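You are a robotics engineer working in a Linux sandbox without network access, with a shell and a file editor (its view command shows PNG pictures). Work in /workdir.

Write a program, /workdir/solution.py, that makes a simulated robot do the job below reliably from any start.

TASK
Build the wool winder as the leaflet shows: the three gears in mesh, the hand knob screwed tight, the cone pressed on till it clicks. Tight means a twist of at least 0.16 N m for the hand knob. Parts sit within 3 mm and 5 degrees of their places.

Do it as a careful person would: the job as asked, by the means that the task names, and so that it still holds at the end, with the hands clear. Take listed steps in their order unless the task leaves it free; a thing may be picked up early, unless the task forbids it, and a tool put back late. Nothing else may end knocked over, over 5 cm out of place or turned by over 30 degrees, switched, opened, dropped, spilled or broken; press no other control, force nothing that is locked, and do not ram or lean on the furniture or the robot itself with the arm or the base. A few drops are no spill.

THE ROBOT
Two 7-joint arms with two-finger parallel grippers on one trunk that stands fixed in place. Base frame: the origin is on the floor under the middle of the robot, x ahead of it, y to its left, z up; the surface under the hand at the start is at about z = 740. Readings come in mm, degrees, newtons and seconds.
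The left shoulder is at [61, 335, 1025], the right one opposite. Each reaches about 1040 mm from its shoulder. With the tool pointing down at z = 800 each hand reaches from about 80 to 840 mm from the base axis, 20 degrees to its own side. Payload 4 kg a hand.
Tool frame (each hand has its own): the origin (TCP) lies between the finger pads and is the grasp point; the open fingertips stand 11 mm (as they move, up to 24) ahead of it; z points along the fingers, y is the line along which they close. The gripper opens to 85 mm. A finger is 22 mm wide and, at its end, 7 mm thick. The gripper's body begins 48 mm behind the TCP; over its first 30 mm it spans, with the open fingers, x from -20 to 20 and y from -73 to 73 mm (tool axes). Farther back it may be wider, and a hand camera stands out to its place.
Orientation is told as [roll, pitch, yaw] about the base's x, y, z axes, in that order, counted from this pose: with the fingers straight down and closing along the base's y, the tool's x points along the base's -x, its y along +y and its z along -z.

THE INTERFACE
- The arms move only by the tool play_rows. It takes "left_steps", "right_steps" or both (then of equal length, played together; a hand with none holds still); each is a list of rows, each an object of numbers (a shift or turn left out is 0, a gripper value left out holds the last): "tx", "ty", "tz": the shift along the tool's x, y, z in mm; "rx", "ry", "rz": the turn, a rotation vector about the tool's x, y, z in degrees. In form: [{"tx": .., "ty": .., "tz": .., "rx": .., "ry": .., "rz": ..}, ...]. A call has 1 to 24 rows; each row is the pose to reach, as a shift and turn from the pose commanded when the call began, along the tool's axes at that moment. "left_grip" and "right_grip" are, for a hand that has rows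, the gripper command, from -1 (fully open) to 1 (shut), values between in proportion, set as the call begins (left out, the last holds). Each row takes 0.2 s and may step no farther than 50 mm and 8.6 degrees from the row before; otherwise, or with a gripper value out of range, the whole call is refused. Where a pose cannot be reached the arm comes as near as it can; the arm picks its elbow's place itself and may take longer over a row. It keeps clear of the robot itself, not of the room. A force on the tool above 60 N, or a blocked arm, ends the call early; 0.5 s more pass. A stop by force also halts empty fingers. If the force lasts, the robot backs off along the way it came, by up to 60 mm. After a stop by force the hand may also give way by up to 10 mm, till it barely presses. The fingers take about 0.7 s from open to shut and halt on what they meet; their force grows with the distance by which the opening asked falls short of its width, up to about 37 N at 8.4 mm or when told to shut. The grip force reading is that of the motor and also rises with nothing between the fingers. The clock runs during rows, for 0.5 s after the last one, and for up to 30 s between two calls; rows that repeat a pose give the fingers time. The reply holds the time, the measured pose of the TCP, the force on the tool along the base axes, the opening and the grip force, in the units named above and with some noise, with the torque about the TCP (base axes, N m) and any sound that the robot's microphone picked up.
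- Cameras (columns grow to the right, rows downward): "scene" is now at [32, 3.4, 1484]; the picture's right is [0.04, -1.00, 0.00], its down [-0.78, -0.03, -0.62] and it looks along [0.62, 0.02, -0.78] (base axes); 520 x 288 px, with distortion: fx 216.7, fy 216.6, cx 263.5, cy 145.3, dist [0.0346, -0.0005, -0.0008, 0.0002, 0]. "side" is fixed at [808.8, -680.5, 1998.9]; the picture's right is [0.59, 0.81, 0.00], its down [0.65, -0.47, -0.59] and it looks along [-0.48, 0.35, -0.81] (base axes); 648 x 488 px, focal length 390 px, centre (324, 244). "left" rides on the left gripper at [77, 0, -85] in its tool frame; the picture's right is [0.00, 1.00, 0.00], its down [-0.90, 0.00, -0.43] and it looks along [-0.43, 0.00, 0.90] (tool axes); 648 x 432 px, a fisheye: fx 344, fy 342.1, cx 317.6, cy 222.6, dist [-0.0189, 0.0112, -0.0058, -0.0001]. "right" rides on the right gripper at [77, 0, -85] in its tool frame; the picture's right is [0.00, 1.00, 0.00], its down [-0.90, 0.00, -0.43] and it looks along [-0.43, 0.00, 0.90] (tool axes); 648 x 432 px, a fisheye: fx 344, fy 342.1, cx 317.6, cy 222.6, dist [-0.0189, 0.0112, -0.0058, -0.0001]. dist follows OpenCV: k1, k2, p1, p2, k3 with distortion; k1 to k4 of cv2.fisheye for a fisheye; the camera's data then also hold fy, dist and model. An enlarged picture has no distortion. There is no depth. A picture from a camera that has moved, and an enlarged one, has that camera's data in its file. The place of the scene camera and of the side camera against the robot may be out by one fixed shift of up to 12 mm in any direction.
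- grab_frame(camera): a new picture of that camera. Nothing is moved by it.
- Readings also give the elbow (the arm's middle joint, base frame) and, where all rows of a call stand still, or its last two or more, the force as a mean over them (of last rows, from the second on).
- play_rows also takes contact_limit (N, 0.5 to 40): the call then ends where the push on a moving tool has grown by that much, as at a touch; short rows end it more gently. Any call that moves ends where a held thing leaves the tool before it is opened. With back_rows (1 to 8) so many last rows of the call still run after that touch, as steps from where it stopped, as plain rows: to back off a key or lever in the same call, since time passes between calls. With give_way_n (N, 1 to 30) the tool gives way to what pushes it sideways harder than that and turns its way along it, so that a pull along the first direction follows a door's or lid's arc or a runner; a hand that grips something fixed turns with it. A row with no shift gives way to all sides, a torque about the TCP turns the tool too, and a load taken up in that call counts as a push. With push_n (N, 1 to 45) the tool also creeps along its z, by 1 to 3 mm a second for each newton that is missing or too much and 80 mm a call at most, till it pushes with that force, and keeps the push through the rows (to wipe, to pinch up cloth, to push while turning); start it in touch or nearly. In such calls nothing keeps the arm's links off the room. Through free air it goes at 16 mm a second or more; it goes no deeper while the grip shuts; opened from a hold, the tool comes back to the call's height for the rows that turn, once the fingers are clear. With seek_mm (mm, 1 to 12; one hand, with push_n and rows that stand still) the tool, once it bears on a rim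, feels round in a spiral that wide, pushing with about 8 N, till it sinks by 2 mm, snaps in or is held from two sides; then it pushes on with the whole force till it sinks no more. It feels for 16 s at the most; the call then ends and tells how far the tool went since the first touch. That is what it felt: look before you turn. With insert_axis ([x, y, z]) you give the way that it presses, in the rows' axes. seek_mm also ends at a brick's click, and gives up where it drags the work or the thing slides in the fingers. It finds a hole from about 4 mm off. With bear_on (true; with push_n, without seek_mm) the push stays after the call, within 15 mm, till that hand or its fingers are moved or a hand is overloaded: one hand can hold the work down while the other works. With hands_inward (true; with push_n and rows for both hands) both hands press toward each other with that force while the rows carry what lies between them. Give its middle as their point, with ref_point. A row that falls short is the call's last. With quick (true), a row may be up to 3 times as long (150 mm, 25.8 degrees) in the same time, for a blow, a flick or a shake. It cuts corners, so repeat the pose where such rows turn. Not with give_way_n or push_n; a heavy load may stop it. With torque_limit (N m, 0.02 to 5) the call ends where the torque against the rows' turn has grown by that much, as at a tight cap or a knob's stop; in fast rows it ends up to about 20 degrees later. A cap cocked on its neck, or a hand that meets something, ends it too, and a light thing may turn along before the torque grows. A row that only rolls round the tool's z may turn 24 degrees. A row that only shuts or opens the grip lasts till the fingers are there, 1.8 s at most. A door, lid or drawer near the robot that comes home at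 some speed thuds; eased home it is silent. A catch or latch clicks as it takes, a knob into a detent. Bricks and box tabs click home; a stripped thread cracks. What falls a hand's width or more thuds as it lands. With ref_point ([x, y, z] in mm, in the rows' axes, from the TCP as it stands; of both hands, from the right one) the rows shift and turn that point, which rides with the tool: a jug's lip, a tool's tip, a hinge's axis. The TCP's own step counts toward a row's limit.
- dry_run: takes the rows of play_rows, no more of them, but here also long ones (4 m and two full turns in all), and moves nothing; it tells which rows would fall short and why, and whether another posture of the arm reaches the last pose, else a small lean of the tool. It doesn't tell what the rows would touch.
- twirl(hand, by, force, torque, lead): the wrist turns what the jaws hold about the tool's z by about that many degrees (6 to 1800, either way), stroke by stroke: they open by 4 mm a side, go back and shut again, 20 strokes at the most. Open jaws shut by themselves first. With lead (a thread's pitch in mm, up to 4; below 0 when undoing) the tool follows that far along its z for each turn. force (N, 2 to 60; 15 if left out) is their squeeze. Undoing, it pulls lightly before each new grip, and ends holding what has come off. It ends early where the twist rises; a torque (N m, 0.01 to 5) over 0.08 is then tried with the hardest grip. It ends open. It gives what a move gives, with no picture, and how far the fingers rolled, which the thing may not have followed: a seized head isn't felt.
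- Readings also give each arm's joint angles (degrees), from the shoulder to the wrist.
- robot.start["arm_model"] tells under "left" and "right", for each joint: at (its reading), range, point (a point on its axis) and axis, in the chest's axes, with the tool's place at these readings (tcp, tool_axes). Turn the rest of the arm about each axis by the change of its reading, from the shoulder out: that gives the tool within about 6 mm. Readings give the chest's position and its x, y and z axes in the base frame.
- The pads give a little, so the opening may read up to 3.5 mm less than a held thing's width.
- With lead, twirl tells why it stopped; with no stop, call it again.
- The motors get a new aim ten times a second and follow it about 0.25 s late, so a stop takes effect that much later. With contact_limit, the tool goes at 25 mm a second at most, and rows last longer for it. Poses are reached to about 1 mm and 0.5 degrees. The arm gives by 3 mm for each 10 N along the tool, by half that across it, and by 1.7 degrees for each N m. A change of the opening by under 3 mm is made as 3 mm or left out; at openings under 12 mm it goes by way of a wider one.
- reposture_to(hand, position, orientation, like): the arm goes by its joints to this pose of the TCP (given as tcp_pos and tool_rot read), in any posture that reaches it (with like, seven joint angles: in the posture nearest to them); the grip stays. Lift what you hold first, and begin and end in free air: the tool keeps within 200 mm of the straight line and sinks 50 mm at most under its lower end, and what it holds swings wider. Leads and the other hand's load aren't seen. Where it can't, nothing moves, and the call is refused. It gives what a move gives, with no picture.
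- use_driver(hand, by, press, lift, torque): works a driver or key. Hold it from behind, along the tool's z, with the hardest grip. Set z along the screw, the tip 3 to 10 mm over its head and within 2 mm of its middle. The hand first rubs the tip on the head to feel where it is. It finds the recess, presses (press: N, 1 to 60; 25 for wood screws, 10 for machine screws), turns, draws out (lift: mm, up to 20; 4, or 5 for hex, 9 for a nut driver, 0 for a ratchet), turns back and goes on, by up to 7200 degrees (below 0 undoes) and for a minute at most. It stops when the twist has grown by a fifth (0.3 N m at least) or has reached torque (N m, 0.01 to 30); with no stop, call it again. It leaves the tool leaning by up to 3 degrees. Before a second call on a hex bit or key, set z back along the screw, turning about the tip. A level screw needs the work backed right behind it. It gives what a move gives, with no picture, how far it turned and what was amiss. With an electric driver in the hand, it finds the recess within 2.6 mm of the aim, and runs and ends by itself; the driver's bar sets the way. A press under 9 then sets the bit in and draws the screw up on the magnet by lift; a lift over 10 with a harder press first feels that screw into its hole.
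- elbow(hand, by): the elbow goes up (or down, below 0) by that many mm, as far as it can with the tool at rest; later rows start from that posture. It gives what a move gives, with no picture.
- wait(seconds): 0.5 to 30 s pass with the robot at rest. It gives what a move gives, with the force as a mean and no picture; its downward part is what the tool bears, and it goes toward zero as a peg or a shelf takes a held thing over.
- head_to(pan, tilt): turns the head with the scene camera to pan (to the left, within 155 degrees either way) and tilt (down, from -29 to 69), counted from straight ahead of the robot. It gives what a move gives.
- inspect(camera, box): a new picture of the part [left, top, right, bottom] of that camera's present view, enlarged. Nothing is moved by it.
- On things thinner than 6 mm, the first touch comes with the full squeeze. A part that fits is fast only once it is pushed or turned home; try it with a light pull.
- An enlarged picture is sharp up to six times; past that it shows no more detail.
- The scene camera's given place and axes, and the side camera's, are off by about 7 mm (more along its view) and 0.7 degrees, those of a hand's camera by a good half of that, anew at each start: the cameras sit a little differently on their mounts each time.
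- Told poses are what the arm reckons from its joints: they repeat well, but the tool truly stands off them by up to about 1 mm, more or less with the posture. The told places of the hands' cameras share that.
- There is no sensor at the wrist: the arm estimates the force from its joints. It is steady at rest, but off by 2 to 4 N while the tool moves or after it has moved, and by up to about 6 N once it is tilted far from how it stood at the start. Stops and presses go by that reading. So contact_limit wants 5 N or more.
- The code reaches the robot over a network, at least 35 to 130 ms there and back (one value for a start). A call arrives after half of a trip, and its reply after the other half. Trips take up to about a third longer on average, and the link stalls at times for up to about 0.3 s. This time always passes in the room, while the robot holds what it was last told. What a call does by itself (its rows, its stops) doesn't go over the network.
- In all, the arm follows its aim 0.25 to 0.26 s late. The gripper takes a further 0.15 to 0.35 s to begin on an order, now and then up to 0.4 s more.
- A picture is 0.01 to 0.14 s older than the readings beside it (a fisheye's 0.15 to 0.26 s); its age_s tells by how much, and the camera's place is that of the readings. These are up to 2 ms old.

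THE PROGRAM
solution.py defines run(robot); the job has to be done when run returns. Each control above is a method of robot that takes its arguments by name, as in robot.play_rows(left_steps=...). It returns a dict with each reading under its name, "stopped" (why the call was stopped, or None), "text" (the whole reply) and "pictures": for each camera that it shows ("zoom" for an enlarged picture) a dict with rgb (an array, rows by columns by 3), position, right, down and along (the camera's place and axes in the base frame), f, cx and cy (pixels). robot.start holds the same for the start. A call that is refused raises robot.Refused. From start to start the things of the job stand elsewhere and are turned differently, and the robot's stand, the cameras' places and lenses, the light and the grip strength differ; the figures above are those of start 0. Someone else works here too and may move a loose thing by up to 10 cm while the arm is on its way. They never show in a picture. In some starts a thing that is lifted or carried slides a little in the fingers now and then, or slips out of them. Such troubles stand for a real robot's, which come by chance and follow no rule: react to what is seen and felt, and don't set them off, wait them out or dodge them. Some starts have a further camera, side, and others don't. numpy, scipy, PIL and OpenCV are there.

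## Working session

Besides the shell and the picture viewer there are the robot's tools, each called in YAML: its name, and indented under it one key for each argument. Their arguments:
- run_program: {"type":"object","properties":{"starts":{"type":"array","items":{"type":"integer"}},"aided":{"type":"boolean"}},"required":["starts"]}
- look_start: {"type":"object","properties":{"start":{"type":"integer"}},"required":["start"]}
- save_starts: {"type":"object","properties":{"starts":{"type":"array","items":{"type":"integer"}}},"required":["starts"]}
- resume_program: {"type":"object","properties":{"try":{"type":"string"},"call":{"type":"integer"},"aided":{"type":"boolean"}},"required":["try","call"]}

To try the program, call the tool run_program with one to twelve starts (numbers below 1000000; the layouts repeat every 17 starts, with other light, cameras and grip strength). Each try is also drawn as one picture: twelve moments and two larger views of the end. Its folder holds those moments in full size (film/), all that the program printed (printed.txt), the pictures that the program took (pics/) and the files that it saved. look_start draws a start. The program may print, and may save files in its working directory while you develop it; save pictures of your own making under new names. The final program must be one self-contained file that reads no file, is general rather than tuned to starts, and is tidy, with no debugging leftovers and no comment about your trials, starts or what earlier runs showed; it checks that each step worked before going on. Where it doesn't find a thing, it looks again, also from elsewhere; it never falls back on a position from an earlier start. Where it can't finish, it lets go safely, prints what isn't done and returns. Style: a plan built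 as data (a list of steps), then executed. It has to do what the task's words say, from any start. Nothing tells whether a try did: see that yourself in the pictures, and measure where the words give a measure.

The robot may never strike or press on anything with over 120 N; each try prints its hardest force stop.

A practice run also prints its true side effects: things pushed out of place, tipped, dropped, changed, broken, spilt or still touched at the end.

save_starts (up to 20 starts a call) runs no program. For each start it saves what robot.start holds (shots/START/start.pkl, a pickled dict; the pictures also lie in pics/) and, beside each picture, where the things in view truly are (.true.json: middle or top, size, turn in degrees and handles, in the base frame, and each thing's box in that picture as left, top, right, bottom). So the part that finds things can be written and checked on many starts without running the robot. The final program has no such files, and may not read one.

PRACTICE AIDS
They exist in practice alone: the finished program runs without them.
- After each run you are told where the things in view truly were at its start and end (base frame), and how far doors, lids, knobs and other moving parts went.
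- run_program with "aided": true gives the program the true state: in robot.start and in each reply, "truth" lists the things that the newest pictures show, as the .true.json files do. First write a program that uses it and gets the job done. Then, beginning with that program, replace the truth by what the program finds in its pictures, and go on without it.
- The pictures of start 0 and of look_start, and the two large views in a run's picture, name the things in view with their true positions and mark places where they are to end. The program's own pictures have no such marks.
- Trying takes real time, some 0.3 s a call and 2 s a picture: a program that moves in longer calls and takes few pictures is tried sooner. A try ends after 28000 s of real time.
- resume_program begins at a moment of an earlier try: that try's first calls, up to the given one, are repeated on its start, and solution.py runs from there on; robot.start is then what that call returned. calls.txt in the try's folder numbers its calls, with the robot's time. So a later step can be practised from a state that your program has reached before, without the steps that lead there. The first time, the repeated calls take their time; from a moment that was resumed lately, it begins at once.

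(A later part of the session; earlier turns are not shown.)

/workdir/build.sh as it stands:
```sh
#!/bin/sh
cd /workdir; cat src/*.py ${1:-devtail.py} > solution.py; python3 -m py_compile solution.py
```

run_program:
  starts: [145,146,148,150,151,152,153,154,155,156,157,158]
  aided: true

```text
start 145: the program ran to its end; ended at 646 s after 242 calls; force stops 0; side effects: none; picture: runs/027_start145/film.png
truly, at the start (base frame, mm): winder base middle [580.0, 9.0, 779.0], turned -1.0 degrees; large crank gear middle [640.0, 421.0, 769.0], turned -85.0 degrees; idler gear middle [495.0, 453.0, 760.0], turned -20.0 degrees; spindle gear middle [526.0, 273.0, 778.0], turned -13.0 degrees; thrust ring middle [600.0, -234.0, 757.0], turned -96.0 degrees; platter middle [621.0, -142.0, 758.0], turned 106.0 degrees; yarn guide middle [538.0, -262.0, 789.0], turned -69.0 degrees; hand knob middle [434.0, -226.0, 748.0], turned 9.0 degrees; winding cone middle [420.0, -122.0, 756.0], turned 114.0 degrees; winder parts board middle [606.0, -179.0, 752.0], turned -96.0 degrees; gear board middle [590.0, 354.0, 744.0], turned -94.0 degrees
truly, at the end (base frame, mm): winder base middle [580.0, 9.0, 779.0], turned -1.0 degrees; large crank gear middle [511.0, 10.0, 777.0], turned -1.0 degrees; idler gear middle [587.0, 9.0, 768.0], turned -64.0 degrees; spindle gear middle [623.0, 9.0, 786.0], turned -39.0 degrees; thrust ring middle [511.0, 10.0, 800.0], turned -66.0 degrees; platter middle [623.0, 9.0, 795.0], turned 120.0 degrees; yarn guide middle [690.0, 7.0, 797.0], turned -160.0 degrees; hand knob middle [512.0, 10.0, 812.0], turned 9.0 degrees; winding cone middle [623.0, 9.0, 850.0], turned -76.0 degrees; gear board middle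 [590.0, 354.0, 744.0], turned -94.0 degrees
VERDICT ok

start 146: the program ran to its end; ended at 736 s after 278 calls; force stops 0; side effects: none; picture: runs/027_start146/film.png
truly, at the start (base frame, mm): winder base middle [672.0, -59.0, 779.0], turned 107.0 degrees; large crank gear middle [588.0, -273.0, 769.0], turned 92.0 degrees; idler gear middle [730.0, -350.0, 760.0], turned 90.0 degrees; spindle gear middle [730.0, -260.0, 778.0], turned 90.0 degrees; thrust ring middle [666.0, 291.0, 757.0], turned 87.0 degrees; platter middle [594.0, 168.0, 758.0], turned 131.0 degrees; yarn guide middle [758.0, 323.0, 789.0], turned -84.0 degrees; hand knob middle [814.0, 270.0, 748.0], turned 76.0 degrees; winding cone middle [738.0, 211.0, 764.0], turned -62.0 degrees; wool winder leaflet middle [396.0, -88.0, 873.0], turned 93.0 degrees; winder parts board middle [663.0, 236.0, 752.0], turned 87.0 degrees; gear board middle [660.0, -305.0, 744.0], turned 90.0 degrees
truly, at the end (base frame, mm): winder base middle [672.0, -59.0, 779.0], turned 107.0 degrees; large crank gear middle [693.0, -124.0, 777.0], turned 99.0 degrees; idler gear middle [670.0, -53.0, 768.0], turned 115.0 degrees; spindle gear middle [659.0, -18.0, 786.0], turned 114.0 degrees; thrust ring middle [693.0, -124.0, 800.0], turned 100.0 degrees; platter middle [659.0, -18.0, 795.0], turned 134.0 degrees; yarn guide middle [639.0, 46.0, 797.0], turned -111.0 degrees; hand knob middle [692.0, -124.0, 812.0], turned -42.0 degrees; winding cone middle [659.0, -18.0, 850.0], turned 104.0 degrees
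VERDICT ok

start 148: the program ran to its end; ended at 698 s after 259 calls; force stops 0; side effects: none; picture: runs/027_start148/film.png
truly, at the start (base frame, mm): winder base middle [542.0, -18.0, 779.0], turned 59.0 degrees; large crank gear middle [608.0, 324.0, 769.0], turned -32.0 degrees; idler gear middle [488.0, 308.0, 760.0], turned -96.0 degrees; spindle gear middle [613.0, 111.0, 759.0], turned -168.0 degrees; thrust ring middle [593.0, -332.0, 757.0], turned -94.0 degrees; platter middle [655.0, -241.0, 758.0], turned -94.0 degrees; yarn guide middle [637.0, -349.0, 789.0], turned -130.0 degrees; hand knob middle [461.0, -350.0, 748.0], turned -41.0 degrees; winding cone middle [433.0, -295.0, 756.0], turned 45.0 degrees; gear board middle [582.0, 250.0, 744.0], turned -86.0 degrees; wool winder leaflet middle [825.0, 81.0, 873.0], turned -90.0 degrees; winder parts board middle [597.0, -277.0, 752.0], turned -94.0 degrees
truly, at the end (base frame, mm): winder base middle [542.0, -18.0, 779.0], turned 59.0 degrees; large crank gear middle [506.0, -76.0, 777.0], turned 58.0 degrees; idler gear middle [546.0, -12.0, 768.0], turned -111.0 degrees; spindle gear middle [565.0, 19.0, 786.0], turned 170.0 degrees; thrust ring middle [507.0, -76.0, 800.0], turned -100.0 degrees; platter middle [565.0, 19.0, 795.0], turned -64.0 degrees; yarn guide middle [599.0, 76.0, 797.0], turned -176.0 degrees; hand knob middle [507.0, -76.0, 812.0], turned -27.0 degrees; winding cone middle [565.0, 19.0, 850.0], turned -135.0 degrees
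VERDICT ok
platter: it is no longer where it was

start 150: the program ran to its end; ended at 680 s after 253 calls; force stops 0; side effects: none; picture: runs/027_start150/film.png
truly, at the start (base frame, mm): winder base middle [535.0, -64.0, 779.0], turned -162.0 degrees; large crank gear middle [654.0, 305.0, 769.0], turned 13.0 degrees; idler gear middle [481.0, 269.0, 760.0], turned -110.0 degrees; spindle gear middle [511.0, 180.0, 778.0], turned -89.0 degrees; thrust ring middle [590.0, -380.0, 757.0], turned -90.0 degrees; platter middle [659.0, -225.0, 757.0], turned 47.0 degrees; yarn guide middle [486.0, -462.0, 750.0], turned -15.0 degrees; hand knob middle [418.0, -338.0, 748.0], turned 4.0 degrees; winding cone middle [507.0, -255.0, 764.0], turned 89.0 degrees; winder parts board middle [590.0, -325.0, 752.0], turned -90.0 degrees; gear board middle [580.0, 226.0, 744.0], turned -89.0 degrees; wool winder leaflet middle [852.0, -129.0, 873.0], turned -95.0 degrees
truly, at the end (base frame, mm): winder base middle [535.0, -63.0, 779.0], turned -162.0 degrees; large crank gear middle [600.0, -42.0, 777.0], turned -161.0 degrees; idler gear middle [528.0, -66.0, 768.0], turned -148.0 degrees; spindle gear middle [494.0, -77.0, 786.0], turned -127.0 degrees; platter middle [494.0, -77.0, 795.0], turned 68.0 degrees; yarn guide middle [431.0, -98.0, 797.0], turned 176.0 degrees; hand knob middle [600.0, -42.0, 812.0], turned 7.0 degrees; winding cone middle [494.0, -77.0, 850.0], turned -67.0 degrees; winder parts board middle [590.0, -325.0, 752.0], turned -90.0 degrees
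VERDICT ok

start 151: the program ran to its end; ended at 676 s after 254 calls; force stops 0; side effects: none; picture: runs/027_start151/film.png
truly, at the start (base frame, mm): winder base middle [523.0, 97.0, 779.0], turned 80.0 degrees; large crank gear middle [652.0, 445.0, 769.0], turned -40.0 degrees; idler gear middle [485.0, 451.0, 760.0], turned 107.0 degrees; spindle gear middle [513.0, 284.0, 778.0], turned -164.0 degrees; thrust ring middle [565.0, -242.0, 757.0], turned -83.0 degrees; platter middle [608.0, -141.0, 758.0], turned -83.0 degrees; yarn guide middle [614.0, -244.0, 789.0], turned 148.0 degrees; hand knob middle [514.0, -273.0, 756.0], turned -40.0 degrees; winding cone middle [498.0, -157.0, 764.0], turned -40.0 degrees; winder parts board middle [558.0, -187.0, 752.0], turned -83.0 degrees; gear board middle [584.0, 359.0, 744.0], turned -90.0 degrees; wool winder leaflet middle [842.0, 10.0, 873.0], turned -82.0 degrees
truly, at the end (base frame, mm): winder base middle [523.0, 97.0, 779.0], turned 80.0 degrees; large crank gear middle [511.0, 30.0, 777.0], turned 79.0 degrees; idler gear middle [524.0, 104.0, 768.0], turned 69.0 degrees; spindle gear middle [531.0, 139.0, 786.0], turned -175.0 degrees; thrust ring middle [511.0, 30.0, 800.0], turned -80.0 degrees; platter middle [531.0, 139.0, 795.0], turned -59.0 degrees; yarn guide middle [542.0, 205.0, 797.0], turned 123.0 degrees; hand knob middle [511.0, 30.0, 812.0], turned -35.0 degrees; winding cone middle [531.0, 139.0, 850.0], turned 144.0 degrees; gear board middle [584.0, 359.0, 744.0], turned -90.0 degrees
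VERDICT ok

start 152: the program ran to its end; ended at 745 s after 286 calls; force stops 0; side effects: none; picture: runs/027_start152/film.png
truly, at the start (base frame, mm): winder base middle [734.0, 43.0, 779.0], turned -82.0 degrees; large crank gear middle [738.0, 301.0, 769.0], turned 126.0 degrees; idler gear middle [605.0, 340.0, 760.0], turned 79.0 degrees; spindle gear middle [608.0, 241.0, 778.0], turned -19.0 degrees; thrust ring middle [704.0, -290.0, 757.0], turned -86.0 degrees; platter middle [729.0, -196.0, 758.0], turned 105.0 degrees; yarn guide middle [747.0, -323.0, 789.0], turned -6.0 degrees; hand knob middle [527.0, -236.0, 748.0], turned 123.0 degrees; winding cone middle [638.0, -194.0, 793.0], turned -86.0 degrees; winder parts board middle [701.0, -235.0, 752.0], turned -86.0 degrees
truly, at the end (base frame, mm): winder base middle [734.0, 43.0, 779.0], turned -82.0 degrees; large crank gear middle [725.0, 111.0, 777.0], turned -83.0 degrees; idler gear middle [735.0, 36.0, 768.0], turned 111.0 degrees; spindle gear middle [740.0, 0.0, 786.0], turned -84.0 degrees; thrust ring middle [725.0, 111.0, 800.0], turned -2.0 degrees; platter middle [739.0, 0.0, 795.0], turned 35.0 degrees; yarn guide middle [749.0, -66.0, 797.0], turned 65.0 degrees; hand knob middle [725.0, 111.0, 812.0], turned 147.0 degrees; winding cone middle [740.0, 0.0, 850.0], turned -94.0 degrees
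VERDICT ok

start 153: the program ran to its end; ended at 656 s after 247 calls; force stops 0; side effects: none; picture: runs/027_start153/film.png
truly, at the start (base frame, mm): winder base middle [567.0, -51.0, 779.0], turned 41.0 degrees; large crank gear middle [701.0, 245.0, 769.0], turned 144.0 degrees; idler gear middle [555.0, 306.0, 759.0], turned 108.0 degrees; spindle gear middle [586.0, 195.0, 778.0], turned 18.0 degrees; thrust ring middle [655.0, -406.0, 757.0], turned -84.0 degrees; platter middle [650.0, -288.0, 758.0], turned 22.0 degrees; yarn guide middle [725.0, -404.0, 790.0], turned -84.0 degrees; hand knob middle [475.0, -365.0, 748.0], turned 139.0 degrees; winding cone middle [510.0, -284.0, 760.0], turned 85.0 degrees; gear board middle [640.0, 205.0, 744.0], turned -90.0 degrees; winder parts board middle [649.0, -351.0, 752.0], turned -84.0 degrees
truly, at the end (base frame, mm): winder base middle [567.0, -51.0, 779.0], turned 41.0 degrees; large crank gear middle [516.0, -97.0, 777.0], turned 43.0 degrees; idler gear middle [573.0, -47.0, 768.0], turned 76.0 degrees; spindle gear middle [600.0, -23.0, 786.0], turned 11.0 degrees; thrust ring middle [516.0, -97.0, 800.0], turned -13.0 degrees; platter middle [600.0, -23.0, 795.0], turned 48.0 degrees; yarn guide middle [650.0, 21.0, 797.0], turned 32.0 degrees; hand knob middle [516.0, -96.0, 812.0], turned 165.0 degrees; winding cone middle [600.0, -23.0, 850.0], turned 128.0 degrees
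VERDICT ok

start 154: the program ran to its end; ended at 654 s after 246 calls; force stops 0; side effects: none; picture: runs/027_start154/film.png
truly, at the start (base frame, mm): winder base middle [562.0, -38.0, 779.0], turned 146.0 degrees; large crank gear middle [689.0, 298.0, 769.0], turned -106.0 degrees; idler gear middle [481.0, 358.0, 759.0], turned 82.0 degrees; spindle gear middle [544.0, 116.0, 770.0], turned 80.0 degrees; thrust ring middle [592.0, -341.0, 757.0], turned -89.0 degrees; platter middle [645.0, -245.0, 758.0], turned -89.0 degrees; yarn guide middle [664.0, -316.0, 789.0], turned -55.0 degrees; hand knob middle [429.0, -291.0, 748.0], turned 137.0 degrees; winding cone middle [536.0, -272.0, 764.0], turned -150.0 degrees; winder parts board middle [591.0, -286.0, 752.0], turned -89.0 degrees; gear board middle [595.0, 262.0, 744.0], turned -87.0 degrees
truly, at the end (base frame, mm): winder base middle [563.0, -38.0, 779.0], turned 146.0 degrees; large crank gear middle [619.0, -76.0, 777.0], turned 146.0 degrees; idler gear middle [557.0, -34.0, 768.0], turned 30.0 degrees; spindle gear middle [527.0, -14.0, 786.0], turned 74.0 degrees; platter middle [528.0, -14.0, 795.0], turned -64.0 degrees; yarn guide middle [472.0, 24.0, 797.0], turned 61.0 degrees; hand knob middle [619.0, -76.0, 812.0], turned 132.0 degrees; winding cone middle [527.0, -14.0, 850.0], turned -98.0 degrees
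VERDICT ok

start 155: the program ran to its end; ended at 733 s after 273 calls; force stops 0; side effects: none; picture: runs/027_start155/film.png
truly, at the start (base frame, mm): winder base middle [580.0, 30.0, 779.0], turned 29.0 degrees; large crank gear middle [664.0, 338.0, 769.0], turned -78.0 degrees; idler gear middle [563.0, 331.0, 760.0], turned -10.0 degrees; spindle gear middle [605.0, 214.0, 778.0], turned 152.0 degrees; thrust ring middle [640.0, -280.0, 757.0], turned -90.0 degrees; platter middle [696.0, -163.0, 758.0], turned -132.0 degrees; yarn guide middle [697.0, -377.0, 750.0], turned -51.0 degrees; hand knob middle [485.0, -253.0, 748.0], turned 148.0 degrees; winding cone middle [554.0, -195.0, 764.0], turned 42.0 degrees; gear board middle [629.0, 310.0, 744.0], turned -78.0 degrees; winder parts board middle [640.0, -225.0, 752.0], turned -90.0 degrees; wool winder leaflet middle [888.0, 69.0, 873.0], turned -87.0 degrees
truly, at the end (base frame, mm): winder base middle [580.0, 29.0, 779.0], turned 29.0 degrees; large crank gear middle [520.0, -3.0, 777.0], turned 29.0 degrees; idler gear middle [586.0, 33.0, 768.0], turned -35.0 degrees; spindle gear middle [618.0, 50.0, 786.0], turned 135.0 degrees; thrust ring middle [520.0, -4.0, 800.0], turned -115.0 degrees; platter middle [618.0, 50.0, 795.0], turned -123.0 degrees; yarn guide middle [676.0, 83.0, 797.0], turned -150.0 degrees; hand knob middle [520.0, -3.0, 812.0], turned 162.0 degrees; winding cone middle [618.0, 50.0, 850.0], turned -44.0 degrees
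VERDICT ok

start 156: the program ran to its end; ended at 691 s after 250 calls; force stops 0; side effects: none; picture: runs/027_start156/film.png
truly, at the start (base frame, mm): winder base middle [592.0, -68.0, 779.0], turned 155.0 degrees; large crank gear middle [721.0, 293.0, 769.0], turned 164.0 degrees; idler gear middle [533.0, 259.0, 760.0], turned -98.0 degrees; spindle gear middle [584.0, 136.0, 778.0], turned -137.0 degrees; thrust ring middle [640.0, -380.0, 757.0], turned -90.0 degrees; platter middle [672.0, -268.0, 758.0], turned 94.0 degrees; yarn guide middle [600.0, -461.0, 749.0], turned -19.0 degrees; hand knob middle [465.0, -372.0, 748.0], turned 68.0 degrees; winding cone middle [555.0, -283.0, 764.0], turned 82.0 degrees; gear board middle [643.0, 227.0, 744.0], turned -84.0 degrees; winder parts board middle [640.0, -325.0, 752.0], turned -90.0 degrees
truly, at the end (base frame, mm): winder base middle [591.0, -68.0, 779.0], turned 155.0 degrees; large crank gear middle [653.0, -97.0, 777.0], turned 154.0 degrees; idler gear middle [585.0, -65.0, 768.0], turned -113.0 degrees; spindle gear middle [553.0, -50.0, 786.0], turned -136.0 degrees; thrust ring middle [653.0, -97.0, 800.0], turned -167.0 degrees; platter middle [553.0, -50.0, 795.0], turned 125.0 degrees; yarn guide middle [492.0, -22.0, 797.0], turned -18.0 degrees; hand knob middle [653.0, -97.0, 812.0], turned 73.0 degrees; winding cone middle [553.0, -50.0, 850.0], turned -43.0 degrees
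VERDICT ok

start 157: the program ran to its end; ended at 697 s after 262 calls; force stops 0; side effects: none; picture: runs/027_start157/film.png
truly, at the start (base frame, mm): winder base middle [580.0, -85.0, 779.0], turned 2.0 degrees; large crank gear middle [732.0, 287.0, 769.0], turned -80.0 degrees; idler gear middle [547.0, 298.0, 760.0], turned 52.0 degrees; spindle gear middle [594.0, 41.0, 753.0], turned -171.0 degrees; thrust ring middle [640.0, -380.0, 757.0], turned -90.0 degrees; platter middle [695.0, -285.0, 758.0], turned -90.0 degrees; yarn guide middle [651.0, -418.0, 789.0], turned 1.0 degrees; hand knob middle [501.0, -339.0, 748.0], turned 34.0 degrees; winding cone middle [551.0, -268.0, 764.0], turned 157.0 degrees; gear board middle [640.0, 202.0, 744.0], turned -92.0 degrees; winder parts board middle [640.0, -325.0, 752.0], turned -90.0 degrees
truly, at the end (base frame, mm): winder base middle [580.0, -85.0, 779.0], turned 2.0 degrees; large crank gear middle [512.0, -87.0, 777.0], turned 2.0 degrees; idler gear middle [586.0, -84.0, 768.0], turned 42.0 degrees; spindle gear middle [623.0, -83.0, 786.0], turned 0.0 degrees; thrust ring middle [512.0, -87.0, 800.0], turned -63.0 degrees; platter middle [623.0, -83.0, 795.0], turned -58.0 degrees; yarn guide middle [690.0, -80.0, 797.0], turned -72.0 degrees; hand knob middle [512.0, -87.0, 812.0], turned 51.0 degrees; winding cone middle [623.0, -83.0, 850.0], turned -61.0 degrees
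VERDICT ok
idler gear: the left hand was stopped on its way: stopped in row 5 (left hand): the held thing left the tool;

start 158: the program ran to its end; ended at 788 s after 293 calls; force stops 0; side effects: none; picture: runs/027_start158/film.png
truly, at the start (base frame, mm): winder base middle [617.0, 25.0, 779.0], turned 153.0 degrees; large crank gear middle [697.0, 285.0, 769.0], turned 149.0 degrees; idler gear middle [540.0, 291.0, 760.0], turned 76.0 degrees; spindle gear middle [669.0, 166.0, 770.0], turned -11.0 degrees; thrust ring middle [664.0, -282.0, 757.0], turned -89.0 degrees; platter middle [705.0, -200.0, 758.0], turned 62.0 degrees; yarn guide middle [707.0, -305.0, 789.0], turned -69.0 degrees; hand knob middle [476.0, -259.0, 748.0], turned 128.0 degrees; winding cone middle [562.0, -169.0, 764.0], turned -173.0 degrees; winder parts board middle [662.0, -227.0, 752.0], turned -89.0 degrees; gear board middle [641.0, 312.0, 744.0], turned -90.0 degrees
truly, at the end (base frame, mm): winder base middle [617.0, 25.0, 779.0], turned 153.0 degrees; large crank gear middle [677.0, -5.0, 777.0], turned 154.0 degrees; idler gear middle [610.0, 29.0, 768.0], turned 63.0 degrees; spindle gear middle [578.0, 45.0, 786.0], turned -26.0 degrees; thrust ring middle [678.0, -5.0, 800.0], turned -71.0 degrees; platter middle [578.0, 45.0, 795.0], turned 80.0 degrees; yarn guide middle [518.0, 74.0, 797.0], turned 103.0 degrees; hand knob middle [678.0, -5.0, 812.0], turned 117.0 degrees; winding cone middle [578.0, 45.0, 850.0], turned -45.0 degrees
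VERDICT ok
yarn guide: the right hand was stopped on its way: stopped in row 7 (right hand): the held thing left the tool
```

```bash
cd /workdir; sed -i 's/^DROP=.*/DROP=0.45/' devtail.py; ./build.sh; du -sh runs; df -h . | tail -1
```

```text
6.3G	runs
/dev/vda        252G  7.8G   74G  10% /
```

run_program:
  starts: [159,160,161,162,163,164,165,166,167,169]
  aided: true

```text
start 159: the program ran to its end; ended at 849 s after 339 calls; force stops 0; side effects: none; picture: runs/028_start159/film.png
truly, at the start (base frame, mm): winder base middle [559.0, 62.0, 779.0], turned -166.0 degrees; large crank gear middle [740.0, 359.0, 769.0], turned 113.0 degrees; idler gear middle [614.0, 348.0, 760.0], turned -36.0 degrees; spindle gear middle [610.0, 277.0, 778.0], turned 101.0 degrees; thrust ring middle [640.0, -280.0, 757.0], turned -90.0 degrees; platter middle [695.0, -185.0, 758.0], turned -90.0 degrees; yarn guide middle [651.0, -329.0, 781.0], turned -141.0 degrees; hand knob middle [492.0, -260.0, 748.0], turned 3.0 degrees; winding cone middle [491.0, -150.0, 760.0], turned 102.0 degrees; gear board middle [638.0, 302.0, 744.0], turned -84.0 degrees; winder parts board middle [640.0, -225.0, 752.0], turned -90.0 degrees
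truly, at the end (base frame, mm): winder base middle [559.0, 62.0, 779.0], turned -166.0 degrees; large crank gear middle [625.0, 79.0, 777.0], turned -166.0 degrees; idler gear middle [552.0, 60.0, 768.0], turned -76.0 degrees; spindle gear middle [517.0, 52.0, 786.0], turned 49.0 degrees; thrust ring middle [625.0, 79.0, 800.0], turned -99.0 degrees; platter middle [517.0, 52.0, 795.0], turned -60.0 degrees; yarn guide middle [453.0, 35.0, 797.0], turned 128.0 degrees; hand knob middle [625.0, 79.0, 812.0], turned -86.0 degrees; winding cone middle [517.0, 52.0, 850.0], turned -34.0 degrees
VERDICT ok
DROP crank gear [651. 186. 858.]
crank gear: the left hand was stopped on its way: dropped
DROP spindle gear [520. 114. 858.]
spindle gear: the left hand was stopped on its way: dropped
...
thrust ring: the right hand was stopped on its way: dropped
DROP hand knob [615.  -5. 860.]
hand knob: the right hand was stopped on its way: dropped

start 160: the program ran to its end; ended at 851 s after 341 calls; force stops 0; side effects: none; picture: runs/028_start160/film.png
truly, at the start (base frame, mm): winder base middle [536.0, -8.0, 779.0], turned 177.0 degrees; large crank gear middle [666.0, 360.0, 769.0], turned 18.0 degrees; idler gear middle [515.0, 407.0, 759.0], turned 56.0 degrees; spindle gear middle [538.0, 235.0, 778.0], turned 3.0 degrees; thrust ring middle [590.0, -280.0, 757.0], turned -90.0 degrees; platter middle [607.0, -157.0, 758.0], turned -19.0 degrees; yarn guide middle [705.0, -314.0, 755.0], turned 23.0 degrees; hand knob middle [426.0, -259.0, 748.0], turned -124.0 degrees; winding cone middle [425.0, -148.0, 756.0], turned -67.0 degrees; winder parts board middle [590.0, -225.0, 752.0], turned -90.0 degrees; gear board middle [603.0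, 320.0, 744.0], turned -80.0 degrees; wool winder leaflet middle [869.0, 125.0, 873.0], turned -90.0 degrees
truly, at the end (base frame, mm): winder base middle [536.0, -8.0, 779.0], turned 177.0 degrees; large crank gear middle [604.0, -12.0, 777.0], turned 177.0 degrees; idler gear middle [529.0, -7.0, 768.0], turned -16.0 degrees; spindle gear middle [493.0, -5.0, 786.0], turned -4.0 degrees; thrust ring middle [604.0, -12.0, 800.0], turned 125.0 degrees; platter middle [494.0, -5.0, 795.0], turned 30.0 degrees; yarn guide middle [426.0, -1.0, 797.0], turned 172.0 degrees; hand knob middle [604.0, -12.0, 812.0], turned -121.0 degrees; winding cone middle [493.0, -5.0, 850.0], turned -94.0 degrees
VERDICT ok
DROP spindle gear [520. 164. 847.]
spindle gear: the left hand was stopped on its way: dropped
DROP hand knob [ 427. -258.  984.]
hand knob: it has slipped out of the fingers
...
winding cone: the right hand was stopped on its way: dropped
DROP yarn guide [ 436. -110.  872.]
yarn guide: the right hand was stopped on its way: dropped

start 161: the program ran to its end; ended at 706 s after 265 calls; force stops 0; side effects: none; picture: runs/028_start161/film.png
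truly, at the start (base frame, mm): winder base middle [529.0, 71.0, 779.0], turned -166.0 degrees; large crank gear middle [629.0, 314.0, 769.0], turned -173.0 degrees; idler gear middle [498.0, 385.0, 760.0], turned -106.0 degrees; spindle gear middle [537.0, 261.0, 778.0], turned -78.0 degrees; thrust ring middle [588.0, -292.0, 757.0], turned -97.0 degrees; platter middle [654.0, -204.0, 758.0], turned -97.0 degrees; yarn guide middle [657.0, -305.0, 790.0], turned -97.0 degrees; hand knob middle [430.0, -234.0, 748.0], turned -108.0 degrees; winding cone middle [526.0, -200.0, 764.0], turned 141.0 degrees; winder parts board middle [595.0, -237.0, 752.0], turned -97.0 degrees; gear board middle [596.0, 319.0, 744.0], turned -78.0 degrees; wool winder leaflet middle [855.0, -61.0, 873.0], turned -94.0 degrees
truly, at the end (base frame, mm): winder base middle [529.0, 71.0, 779.0], turned -166.0 degrees; large crank gear middle [595.0, 87.0, 777.0], turned -166.0 degrees; idler gear middle [523.0, 70.0, 768.0], turned -127.0 degrees; spindle gear middle [487.0, 61.0, 786.0], turned -95.0 degrees; thrust ring middle [595.0, 88.0, 800.0], turned -83.0 degrees; platter middle [487.0, 61.0, 795.0], turned -68.0 degrees; yarn guide middle [423.0, 45.0, 797.0], turned -23.0 degrees; hand knob middle [595.0, 87.0, 812.0], turned -80.0 degrees; winding cone middle [487.0, 61.0, 850.0], turned 85.0 degrees; gear board middle [596.0, 319.0, 744.0], turned -78.0 degrees
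VERDICT ok
DROP winding cone [501. -90. 878.]
winding cone: the right hand was stopped on its way: dropped

start 162: the program ran to its end; ended at 731 s after 288 calls; force stops 0; side effects: none; picture: runs/028_start162/film.png
truly, at the start (base frame, mm): winder base middle [580.0, 9.0, 779.0], turned -1.0 degrees; large crank gear middle [640.0, 421.0, 769.0], turned -85.0 degrees; idler gear middle [495.0, 453.0, 760.0], turned -20.0 degrees; spindle gear middle [526.0, 273.0, 778.0], turned -13.0 degrees; thrust ring middle [600.0, -234.0, 757.0], turned -96.0 degrees; platter middle [621.0, -142.0, 758.0], turned 106.0 degrees; yarn guide middle [538.0, -262.0, 789.0], turned -69.0 degrees; hand knob middle [434.0, -226.0, 748.0], turned 8.0 degrees; winding cone middle [420.0, -122.0, 756.0], turned 114.0 degrees; winder parts board middle [606.0, -179.0, 752.0], turned -96.0 degrees; gear board middle [590.0, 354.0, 744.0], turned -94.0 degrees; wool winder leaflet middle [867.0, 111.0, 873.0], turned -93.0 degrees
truly, at the end (base frame, mm): winder base middle [580.0, 9.0, 779.0], turned -1.0 degrees; large crank gear middle [511.0, 10.0, 777.0], turned -1.0 degrees; idler gear middle [587.0, 9.0, 768.0], turned -65.0 degrees; spindle gear middle [623.0, 8.0, 786.0], turned -38.0 degrees; platter middle [623.0, 8.0, 795.0], turned 110.0 degrees; yarn guide middle [690.0, 8.0, 797.0], turned -159.0 degrees; hand knob middle [512.0, 10.0, 812.0], turned 10.0 degrees; winding cone middle [623.0, 8.0, 850.0], turned -75.0 degrees; gear board middle [590.0, 354.0, 744.0], turned -94.0 degrees
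VERDICT ok
DROP spindle gear [599.  30. 859.]
spindle gear: the left hand was stopped on its way: dropped
DROP thrust ring [ 573. -168.  831.]
thrust ring: the right hand was stopped on its way: dropped
DROP platter [621.  64. 870.]
platter: the right hand was stopped on its way: dropped
platter: it lies otherwise than was thought

start 163: the program ran to its end; ended at 736 s after 288 calls; force stops 0; side effects: none; picture: runs/028_start163/film.png
truly, at the start (base frame, mm): winder base middle [672.0, -59.0, 779.0], turned 107.0 degrees; large crank gear middle [588.0, -273.0, 769.0], turned 92.0 degrees; idler gear middle [730.0, -350.0, 760.0], turned 90.0 degrees; spindle gear middle [730.0, -260.0, 778.0], turned 90.0 degrees; thrust ring middle [666.0, 291.0, 757.0], turned 87.0 degrees; platter middle [594.0, 168.0, 758.0], turned 131.0 degrees; yarn guide middle [758.0, 323.0, 789.0], turned -84.0 degrees; hand knob middle [814.0, 270.0, 748.0], turned 76.0 degrees; winding cone middle [738.0, 211.0, 764.0], turned -62.0 degrees; wool winder leaflet middle [396.0, -88.0, 873.0], turned 93.0 degrees; gear board middle [660.0, -305.0, 744.0], turned 90.0 degrees; winder parts board middle [663.0, 236.0, 752.0], turned 87.0 degrees
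truly, at the end (base frame, mm): winder base middle [672.0, -59.0, 779.0], turned 107.0 degrees; large crank gear middle [692.0, -124.0, 777.0], turned 107.0 degrees; idler gear middle [670.0, -53.0, 768.0], turned 120.0 degrees; spindle gear middle [659.0, -18.0, 786.0], turned 108.0 degrees; thrust ring middle [692.0, -124.0, 800.0], turned -89.0 degrees; platter middle [660.0, -18.0, 795.0], turned 134.0 degrees; yarn guide middle [640.0, 46.0, 797.0], turned -118.0 degrees; hand knob middle [692.0, -124.0, 812.0], turned 33.0 degrees; winding cone middle [659.0, -18.0, 850.0], turned 103.0 degrees
VERDICT ok
DROP spindle gear [ 723. -226.  860.]
spindle gear: the right hand was stopped on its way: dropped

start 164: the program ran to its end; ended at 780 s after 300 calls; force stops 0; side effects: none; picture: runs/028_start164/film.png
truly, at the start (base frame, mm): winder base middle [571.0, 87.0, 779.0], turned -47.0 degrees; large crank gear middle [623.0, 425.0, 769.0], turned 97.0 degrees; idler gear middle [510.0, 421.0, 760.0], turned 131.0 degrees; spindle gear middle [502.0, 267.0, 778.0], turned -119.0 degrees; thrust ring middle [587.0, -238.0, 757.0], turned -94.0 degrees; platter middle [594.0, -143.0, 758.0], turned 110.0 degrees; yarn guide middle [687.0, -260.0, 789.0], turned -116.0 degrees; hand knob middle [493.0, -255.0, 756.0], turned -133.0 degrees; winding cone middle [454.0, -155.0, 760.0], turned -118.0 degrees; gear board middle [580.0, 350.0, 744.0], turned -93.0 degrees; winder parts board middle [591.0, -183.0, 752.0], turned -94.0 degrees; wool winder leaflet middle [844.0, 139.0, 873.0], turned -83.0 degrees
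truly, at the end (base frame, mm): winder base middle [571.0, 87.0, 779.0], turned -47.0 degrees; large crank gear middle [525.0, 137.0, 777.0], turned -47.0 degrees; idler gear middle [576.0, 82.0, 768.0], turned 95.0 degrees; spindle gear middle [601.0, 55.0, 786.0], turned -118.0 degrees; thrust ring middle [525.0, 137.0, 800.0], turned -40.0 degrees; platter middle [601.0, 55.0, 795.0], turned 123.0 degrees; yarn guide middle [645.0, 6.0, 797.0], turned -88.0 degrees; hand knob middle [525.0, 137.0, 812.0], turned -105.0 degrees; winding cone middle [601.0, 55.0, 850.0], turned 54.0 degrees; gear board middle [580.0, 350.0, 744.0], turned -93.0 degrees
VERDICT ok
DROP thrust ring [562. -48. 840.]
thrust ring: the right hand was stopped on its way: dropped
DROP hand knob [527.   0. 853.]
hand knob: the right hand was stopped on its way: dropped

start 165: the program ran to its end; ended at 836 s after 332 calls; force stops 0; side effects: none; picture: runs/028_start165/film.png
truly, at the start (base frame, mm): winder base middle [542.0, -18.0, 779.0], turned 59.0 degrees; large crank gear middle [608.0, 324.0, 769.0], turned -32.0 degrees; idler gear middle [488.0, 308.0, 760.0], turned -96.0 degrees; spindle gear middle [613.0, 111.0, 759.0], turned -168.0 degrees; thrust ring middle [593.0, -332.0, 757.0], turned -94.0 degrees; platter middle [655.0, -241.0, 758.0], turned -94.0 degrees; yarn guide middle [637.0, -349.0, 789.0], turned -130.0 degrees; hand knob middle [461.0, -350.0, 748.0], turned -41.0 degrees; winding cone middle [433.0, -295.0, 756.0], turned 45.0 degrees; winder parts board middle [597.0, -277.0, 752.0], turned -94.0 degrees; gear board middle [582.0, 250.0, 744.0], turned -86.0 degrees; wool winder leaflet middle [825.0, 81.0, 873.0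], turned -90.0 degrees
truly, at the end (base frame, mm): winder base middle [542.0, -18.0, 779.0], turned 59.0 degrees; large crank gear middle [507.0, -76.0, 777.0], turned 59.0 degrees; idler gear middle [546.0, -12.0, 768.0], turned -108.0 degrees; spindle gear middle [565.0, 19.0, 786.0], turned 166.0 degrees; thrust ring middle [507.0, -76.0, 800.0], turned -88.0 degrees; platter middle [565.0, 19.0, 795.0], turned -61.0 degrees; yarn guide middle [599.0, 76.0, 797.0], turned -176.0 degrees; hand knob middle [507.0, -76.0, 812.0], turned -44.0 degrees; winding cone middle [565.0, 19.0, 850.0], turned -175.0 degrees
VERDICT ok
DROP crank gear [533. 178. 853.]
crank gear: the left hand was stopped on its way: dropped
DROP idler gear [487.  86. 833.]
idler gear: the left hand was stopped on its way: dropped
...
platter: it has slipped out of the fingers
DROP winding cone [469. -80. 890.]
winding cone: the left hand was stopped on its way: dropped

start 166: the program ran to its end; ended at 884 s after 344 calls; force stops 0; side effects: none; picture: runs/028_start166/film.png
truly, at the start (base frame, mm): winder base middle [569.0, -167.0, 779.0], turned -18.0 degrees; large crank gear middle [677.0, 222.0, 769.0], turned -169.0 degrees; idler gear middle [557.0, 242.0, 760.0], turned -63.0 degrees; spindle gear middle [619.0, 84.0, 778.0], turned 39.0 degrees; thrust ring middle [638.0, -435.0, 757.0], turned -95.0 degrees; platter middle [700.0, -345.0, 758.0], turned -95.0 degrees; yarn guide middle [707.0, -446.0, 790.0], turned -95.0 degrees; hand knob middle [545.0, -382.0, 756.0], turned -166.0 degrees; winding cone middle [586.0, -330.0, 793.0], turned -95.0 degrees; gear board middle [621.0, 165.0, 744.0], turned -90.0 degrees; winder parts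 board middle [642.0, -380.0, 752.0], turned -95.0 degrees
truly, at the end (base frame, mm): winder base middle [569.0, -167.0, 779.0], turned -18.0 degrees; large crank gear middle [505.0, -146.0, 777.0], turned -17.0 degrees; idler gear middle [577.0, -170.0, 768.0], turned -165.0 degrees; spindle gear middle [610.0, -181.0, 786.0], turned 21.0 degrees; thrust ring middle [505.0, -145.0, 800.0], turned -43.0 degrees; platter middle [610.0, -181.0, 795.0], turned -75.0 degrees; yarn guide middle [674.0, -202.0, 797.0], turned -40.0 degrees; hand knob middle [505.0, -146.0, 812.0], turned -133.0 degrees; winding cone middle [610.0, -181.0, 850.0], turned -67.0 degrees
VERDICT ok
DROP crank gear [633. 154. 871.]
crank gear: the left hand was stopped on its way: dropped
idler gear: it has slipped out of the fingers
DROP hand knob [ 542. -359.  880.]
hand knob: the right hand was stopped on its way: dropped
platter: it has slipped out of the fingers

start 167: the program ran to its end; ended at 806 s after 308 calls; force stops 0; side effects: none; picture: runs/028_start167/film.png
truly, at the start (base frame, mm): winder base middle [535.0, -64.0, 779.0], turned -162.0 degrees; large crank gear middle [654.0, 305.0, 769.0], turned 13.0 degrees; idler gear middle [481.0, 269.0, 760.0], turned -110.0 degrees; spindle gear middle [511.0, 180.0, 778.0], turned -89.0 degrees; thrust ring middle [590.0, -380.0, 757.0], turned -90.0 degrees; platter middle [659.0, -225.0, 757.0], turned 47.0 degrees; yarn guide middle [486.0, -462.0, 750.0], turned -15.0 degrees; hand knob middle [418.0, -338.0, 748.0], turned 4.0 degrees; winding cone middle [507.0, -255.0, 764.0], turned 89.0 degrees; gear board middle [580.0, 226.0, 744.0], turned -89.0 degrees; winder parts board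 middle [590.0, -325.0, 752.0], turned -90.0 degrees; wool winder leaflet middle [852.0, -129.0, 873.0], turned -95.0 degrees
truly, at the end (base frame, mm): winder base middle [535.0, -64.0, 779.0], turned -162.0 degrees; large crank gear middle [600.0, -42.0, 777.0], turned -162.0 degrees; idler gear middle [528.0, -66.0, 768.0], turned -70.0 degrees; spindle gear middle [494.0, -77.0, 786.0], turned 125.0 degrees; thrust ring middle [600.0, -42.0, 800.0], turned -84.0 degrees; platter middle [495.0, -77.0, 795.0], turned 105.0 degrees; yarn guide middle [431.0, -99.0, 797.0], turned -169.0 degrees; hand knob middle [600.0, -42.0, 812.0], turned 8.0 degrees; winding cone middle [494.0, -77.0, 850.0], turned -68.0 degrees; winder parts board middle [590.0, -325.0, 752.0], turned -90.0 degrees
VERDICT ok
DROP idler gear [ 481.  269. 1154.]
idler gear: it has slipped out of the fingers
DROP spindle gear [512. 108. 848.]
spindle gear: the left hand was stopped on its way: dropped
DROP platter [ 524. -100.  868.]
platter: the right hand was stopped on its way: dropped

start 169: the program ran to its end; ended at 865 s after 338 calls; force stops 0; side effects: none; picture: runs/028_start169/film.png
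truly, at the start (base frame, mm): winder base middle [734.0, 43.0, 779.0], turned -82.0 degrees; large crank gear middle [738.0, 301.0, 769.0], turned 126.0 degrees; idler gear middle [605.0, 340.0, 760.0], turned 79.0 degrees; spindle gear middle [608.0, 241.0, 778.0], turned -19.0 degrees; thrust ring middle [704.0, -290.0, 757.0], turned -86.0 degrees; platter middle [729.0, -196.0, 758.0], turned 105.0 degrees; yarn guide middle [747.0, -323.0, 789.0], turned -6.0 degrees; hand knob middle [527.0, -236.0, 748.0], turned 123.0 degrees; winding cone middle [638.0, -194.0, 793.0], turned -86.0 degrees; gear board middle [698.0, 308.0, 744.0], turned -99.0 degrees
truly, at the end (base frame, mm): winder base middle [734.0, 43.0, 779.0], turned -82.0 degrees; large crank gear middle [725.0, 111.0, 777.0], turned -82.0 degrees; idler gear middle [735.0, 36.0, 768.0], turned 161.0 degrees; spindle gear middle [740.0, 0.0, 786.0], turned 64.0 degrees; thrust ring middle [725.0, 111.0, 800.0], turned 10.0 degrees; platter middle [740.0, 0.0, 795.0], turned 38.0 degrees; yarn guide middle [749.0, -66.0, 797.0], turned 61.0 degrees; hand knob middle [725.0, 111.0, 812.0], turned 175.0 degrees; winding cone middle [740.0, 0.0, 850.0], turned -108.0 degrees
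VERDICT ok
DROP crank gear [688. 213. 853.]
crank gear: the left hand was stopped on its way: dropped
DROP idler gear [636. 265. 865.]
idler gear: the left hand was stopped on its way: dropped
idler gear: it is no longer where it was
```

```bash
cd /workdir; sed -i 's/^DROP=.*/DROP=0.0/' devtail.py; python3 mkfinal.py /workdir/solution.py; python3 -m py_compile solution.py && echo compiled
echo "--- leftovers:"; grep -nE '(^|[^.a-z_])log\(|open\(|pickle|truth|DROP|JOLT|VERDICT|import os|imwrite|\.save\(' solution.py
echo "--- comments:"; grep -n '#' solution.py | cut -c1-140
echo "--- prints:"; grep -n 'print(' solution.py; md5sum solution.py; ls runs | sed 's/.*start//' | sort -n | tail -3; tail -22 solution.py
```

```text
unused def run
unused in edges {'coarse'}
unused in edges {'coarse'}
unused def screw
unused def click
2407 lines; longest 120 over 120: 0
compiled
--- leftovers:
--- comments:
28:# A move that fails and a picture that cannot be worked out are both met by trying afresh.
32:# ---------------------------------------------------------------- geometry
112:# ---------------------------------------------------------------- shapes
313:# ---------------------------------------------------------------- the kit, in millimetres
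366:    post: float         # the place of its axis along the base
367:    seat: float         # the height of its foot when it is home
368:    entry: float        # the height of its foot when it meets its post
369:    tips: tuple         # heights above its foot for the fingertips, in a grip from above
370:    sides: tuple = ()   # heights above its foot for a grip from the side
371:    unders: tuple = ()  # heights above its foot for the fingertips, when it lies upside down
372:    leans: tuple = ()   # tilts at which it likes to rest, each with the number of directions to try
373:    rest: float = 0.0   # how far above its seat it stops till it is screwed home
394:# ---------------------------------------------------------------- pictures
628:# ---------------------------------------------------------------- searching a picture
632:# Log red/green and log blue/green of each part in the hands' cameras: the mean, and how far it strays.
784:# ---------------------------------------------------------------- surveying the table by colour
786:# Log red/green, log blue/green and log green, each against the table top's: the mean and the spread.
800:# For each part: its paints, the radius of the patch that they make, and the heights where that may be.
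827:# For each big thing: paints, points where they are to be seen, and what that counts for.
946:# ---------------------------------------------------------------- the hands
1252:# ---------------------------------------------------------------- the room above the table
1336:# ---------------------------------------------------------------- what stands where
1473:# ---------------------------------------------------------------- finding things
1751:# ---------------------------------------------------------------- choosing grasps
1897:# ---------------------------------------------------------------- handling parts
2029:# ---------------------------------------------------------------- building
--- prints:
2213:                print(f"{what}: {trouble}")
2375:            print(f"{step.part}: pressed on three times, but no click was heard")
2400:            print(f"{step.part}: in place")
2403:        print(f"Stopped, {trouble}. Not done: {', '.join(missing)}.")
2407:        print(f"The hands are not clear, {trouble}.")
816e2d27bea0b16237897de00d64b019  solution.py
166
167
169
    def clear(self):
        """Sets down whatever is still held, and takes both hands away from the work."""
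        self.empty_hands()
        for hand in self.bench.hands:
            self.bench.stand_aside(hand)
        return True


def run(robot):
    builder = Builder(robot)
    try:
        builder.persist("survey", builder.finder.find_everything)
        for step in PLAN:
            builder.persist(step.part, lambda: builder.advance(step))
            print(f"{step.part}: in place")
    except Trouble as trouble:
        missing = [step.part for step in PLAN if step.part not in builder.bench.built]
        print(f"Stopped, {trouble}. Not done: {', '.join(missing)}.")
    try:
        builder.persist("way out", builder.clear)
    except Trouble as trouble:
        print(f"The hands are not clear, {trouble}.")
```

```bash
cd /workdir && md5sum solution.py && wc -l solution.py && python3 -m py_compile solution.py && ls && grep -n "truth\|open(\|pickle" solution.py | head
```

```text
816e2d27bea0b16237897de00d64b019  solution.py
2407 solution.py
__pycache__
build.sh
cal.pkl
colours.pkl
dev.py
devtail.py
ed.py
ev1.py
ev2.pkl
ev2.py
ev3.py
evcal.py
exptail.py
final.py
geo0.pkl
hand0.pkl
lg.sh
lib0.py
local.pkl
mkfinal.py
mock.py
mock2.py
mont.py
mount0.pkl
old_80_build.txt
ov.py
pickv.py
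pics
prof.py
runs
shots
solution.py
src
src_v1
src_v2
start0
survey.py
surveytail.py
t.py
t1.py
t2.py
t3.py
t4.py
t5.py
t6.py
v
```

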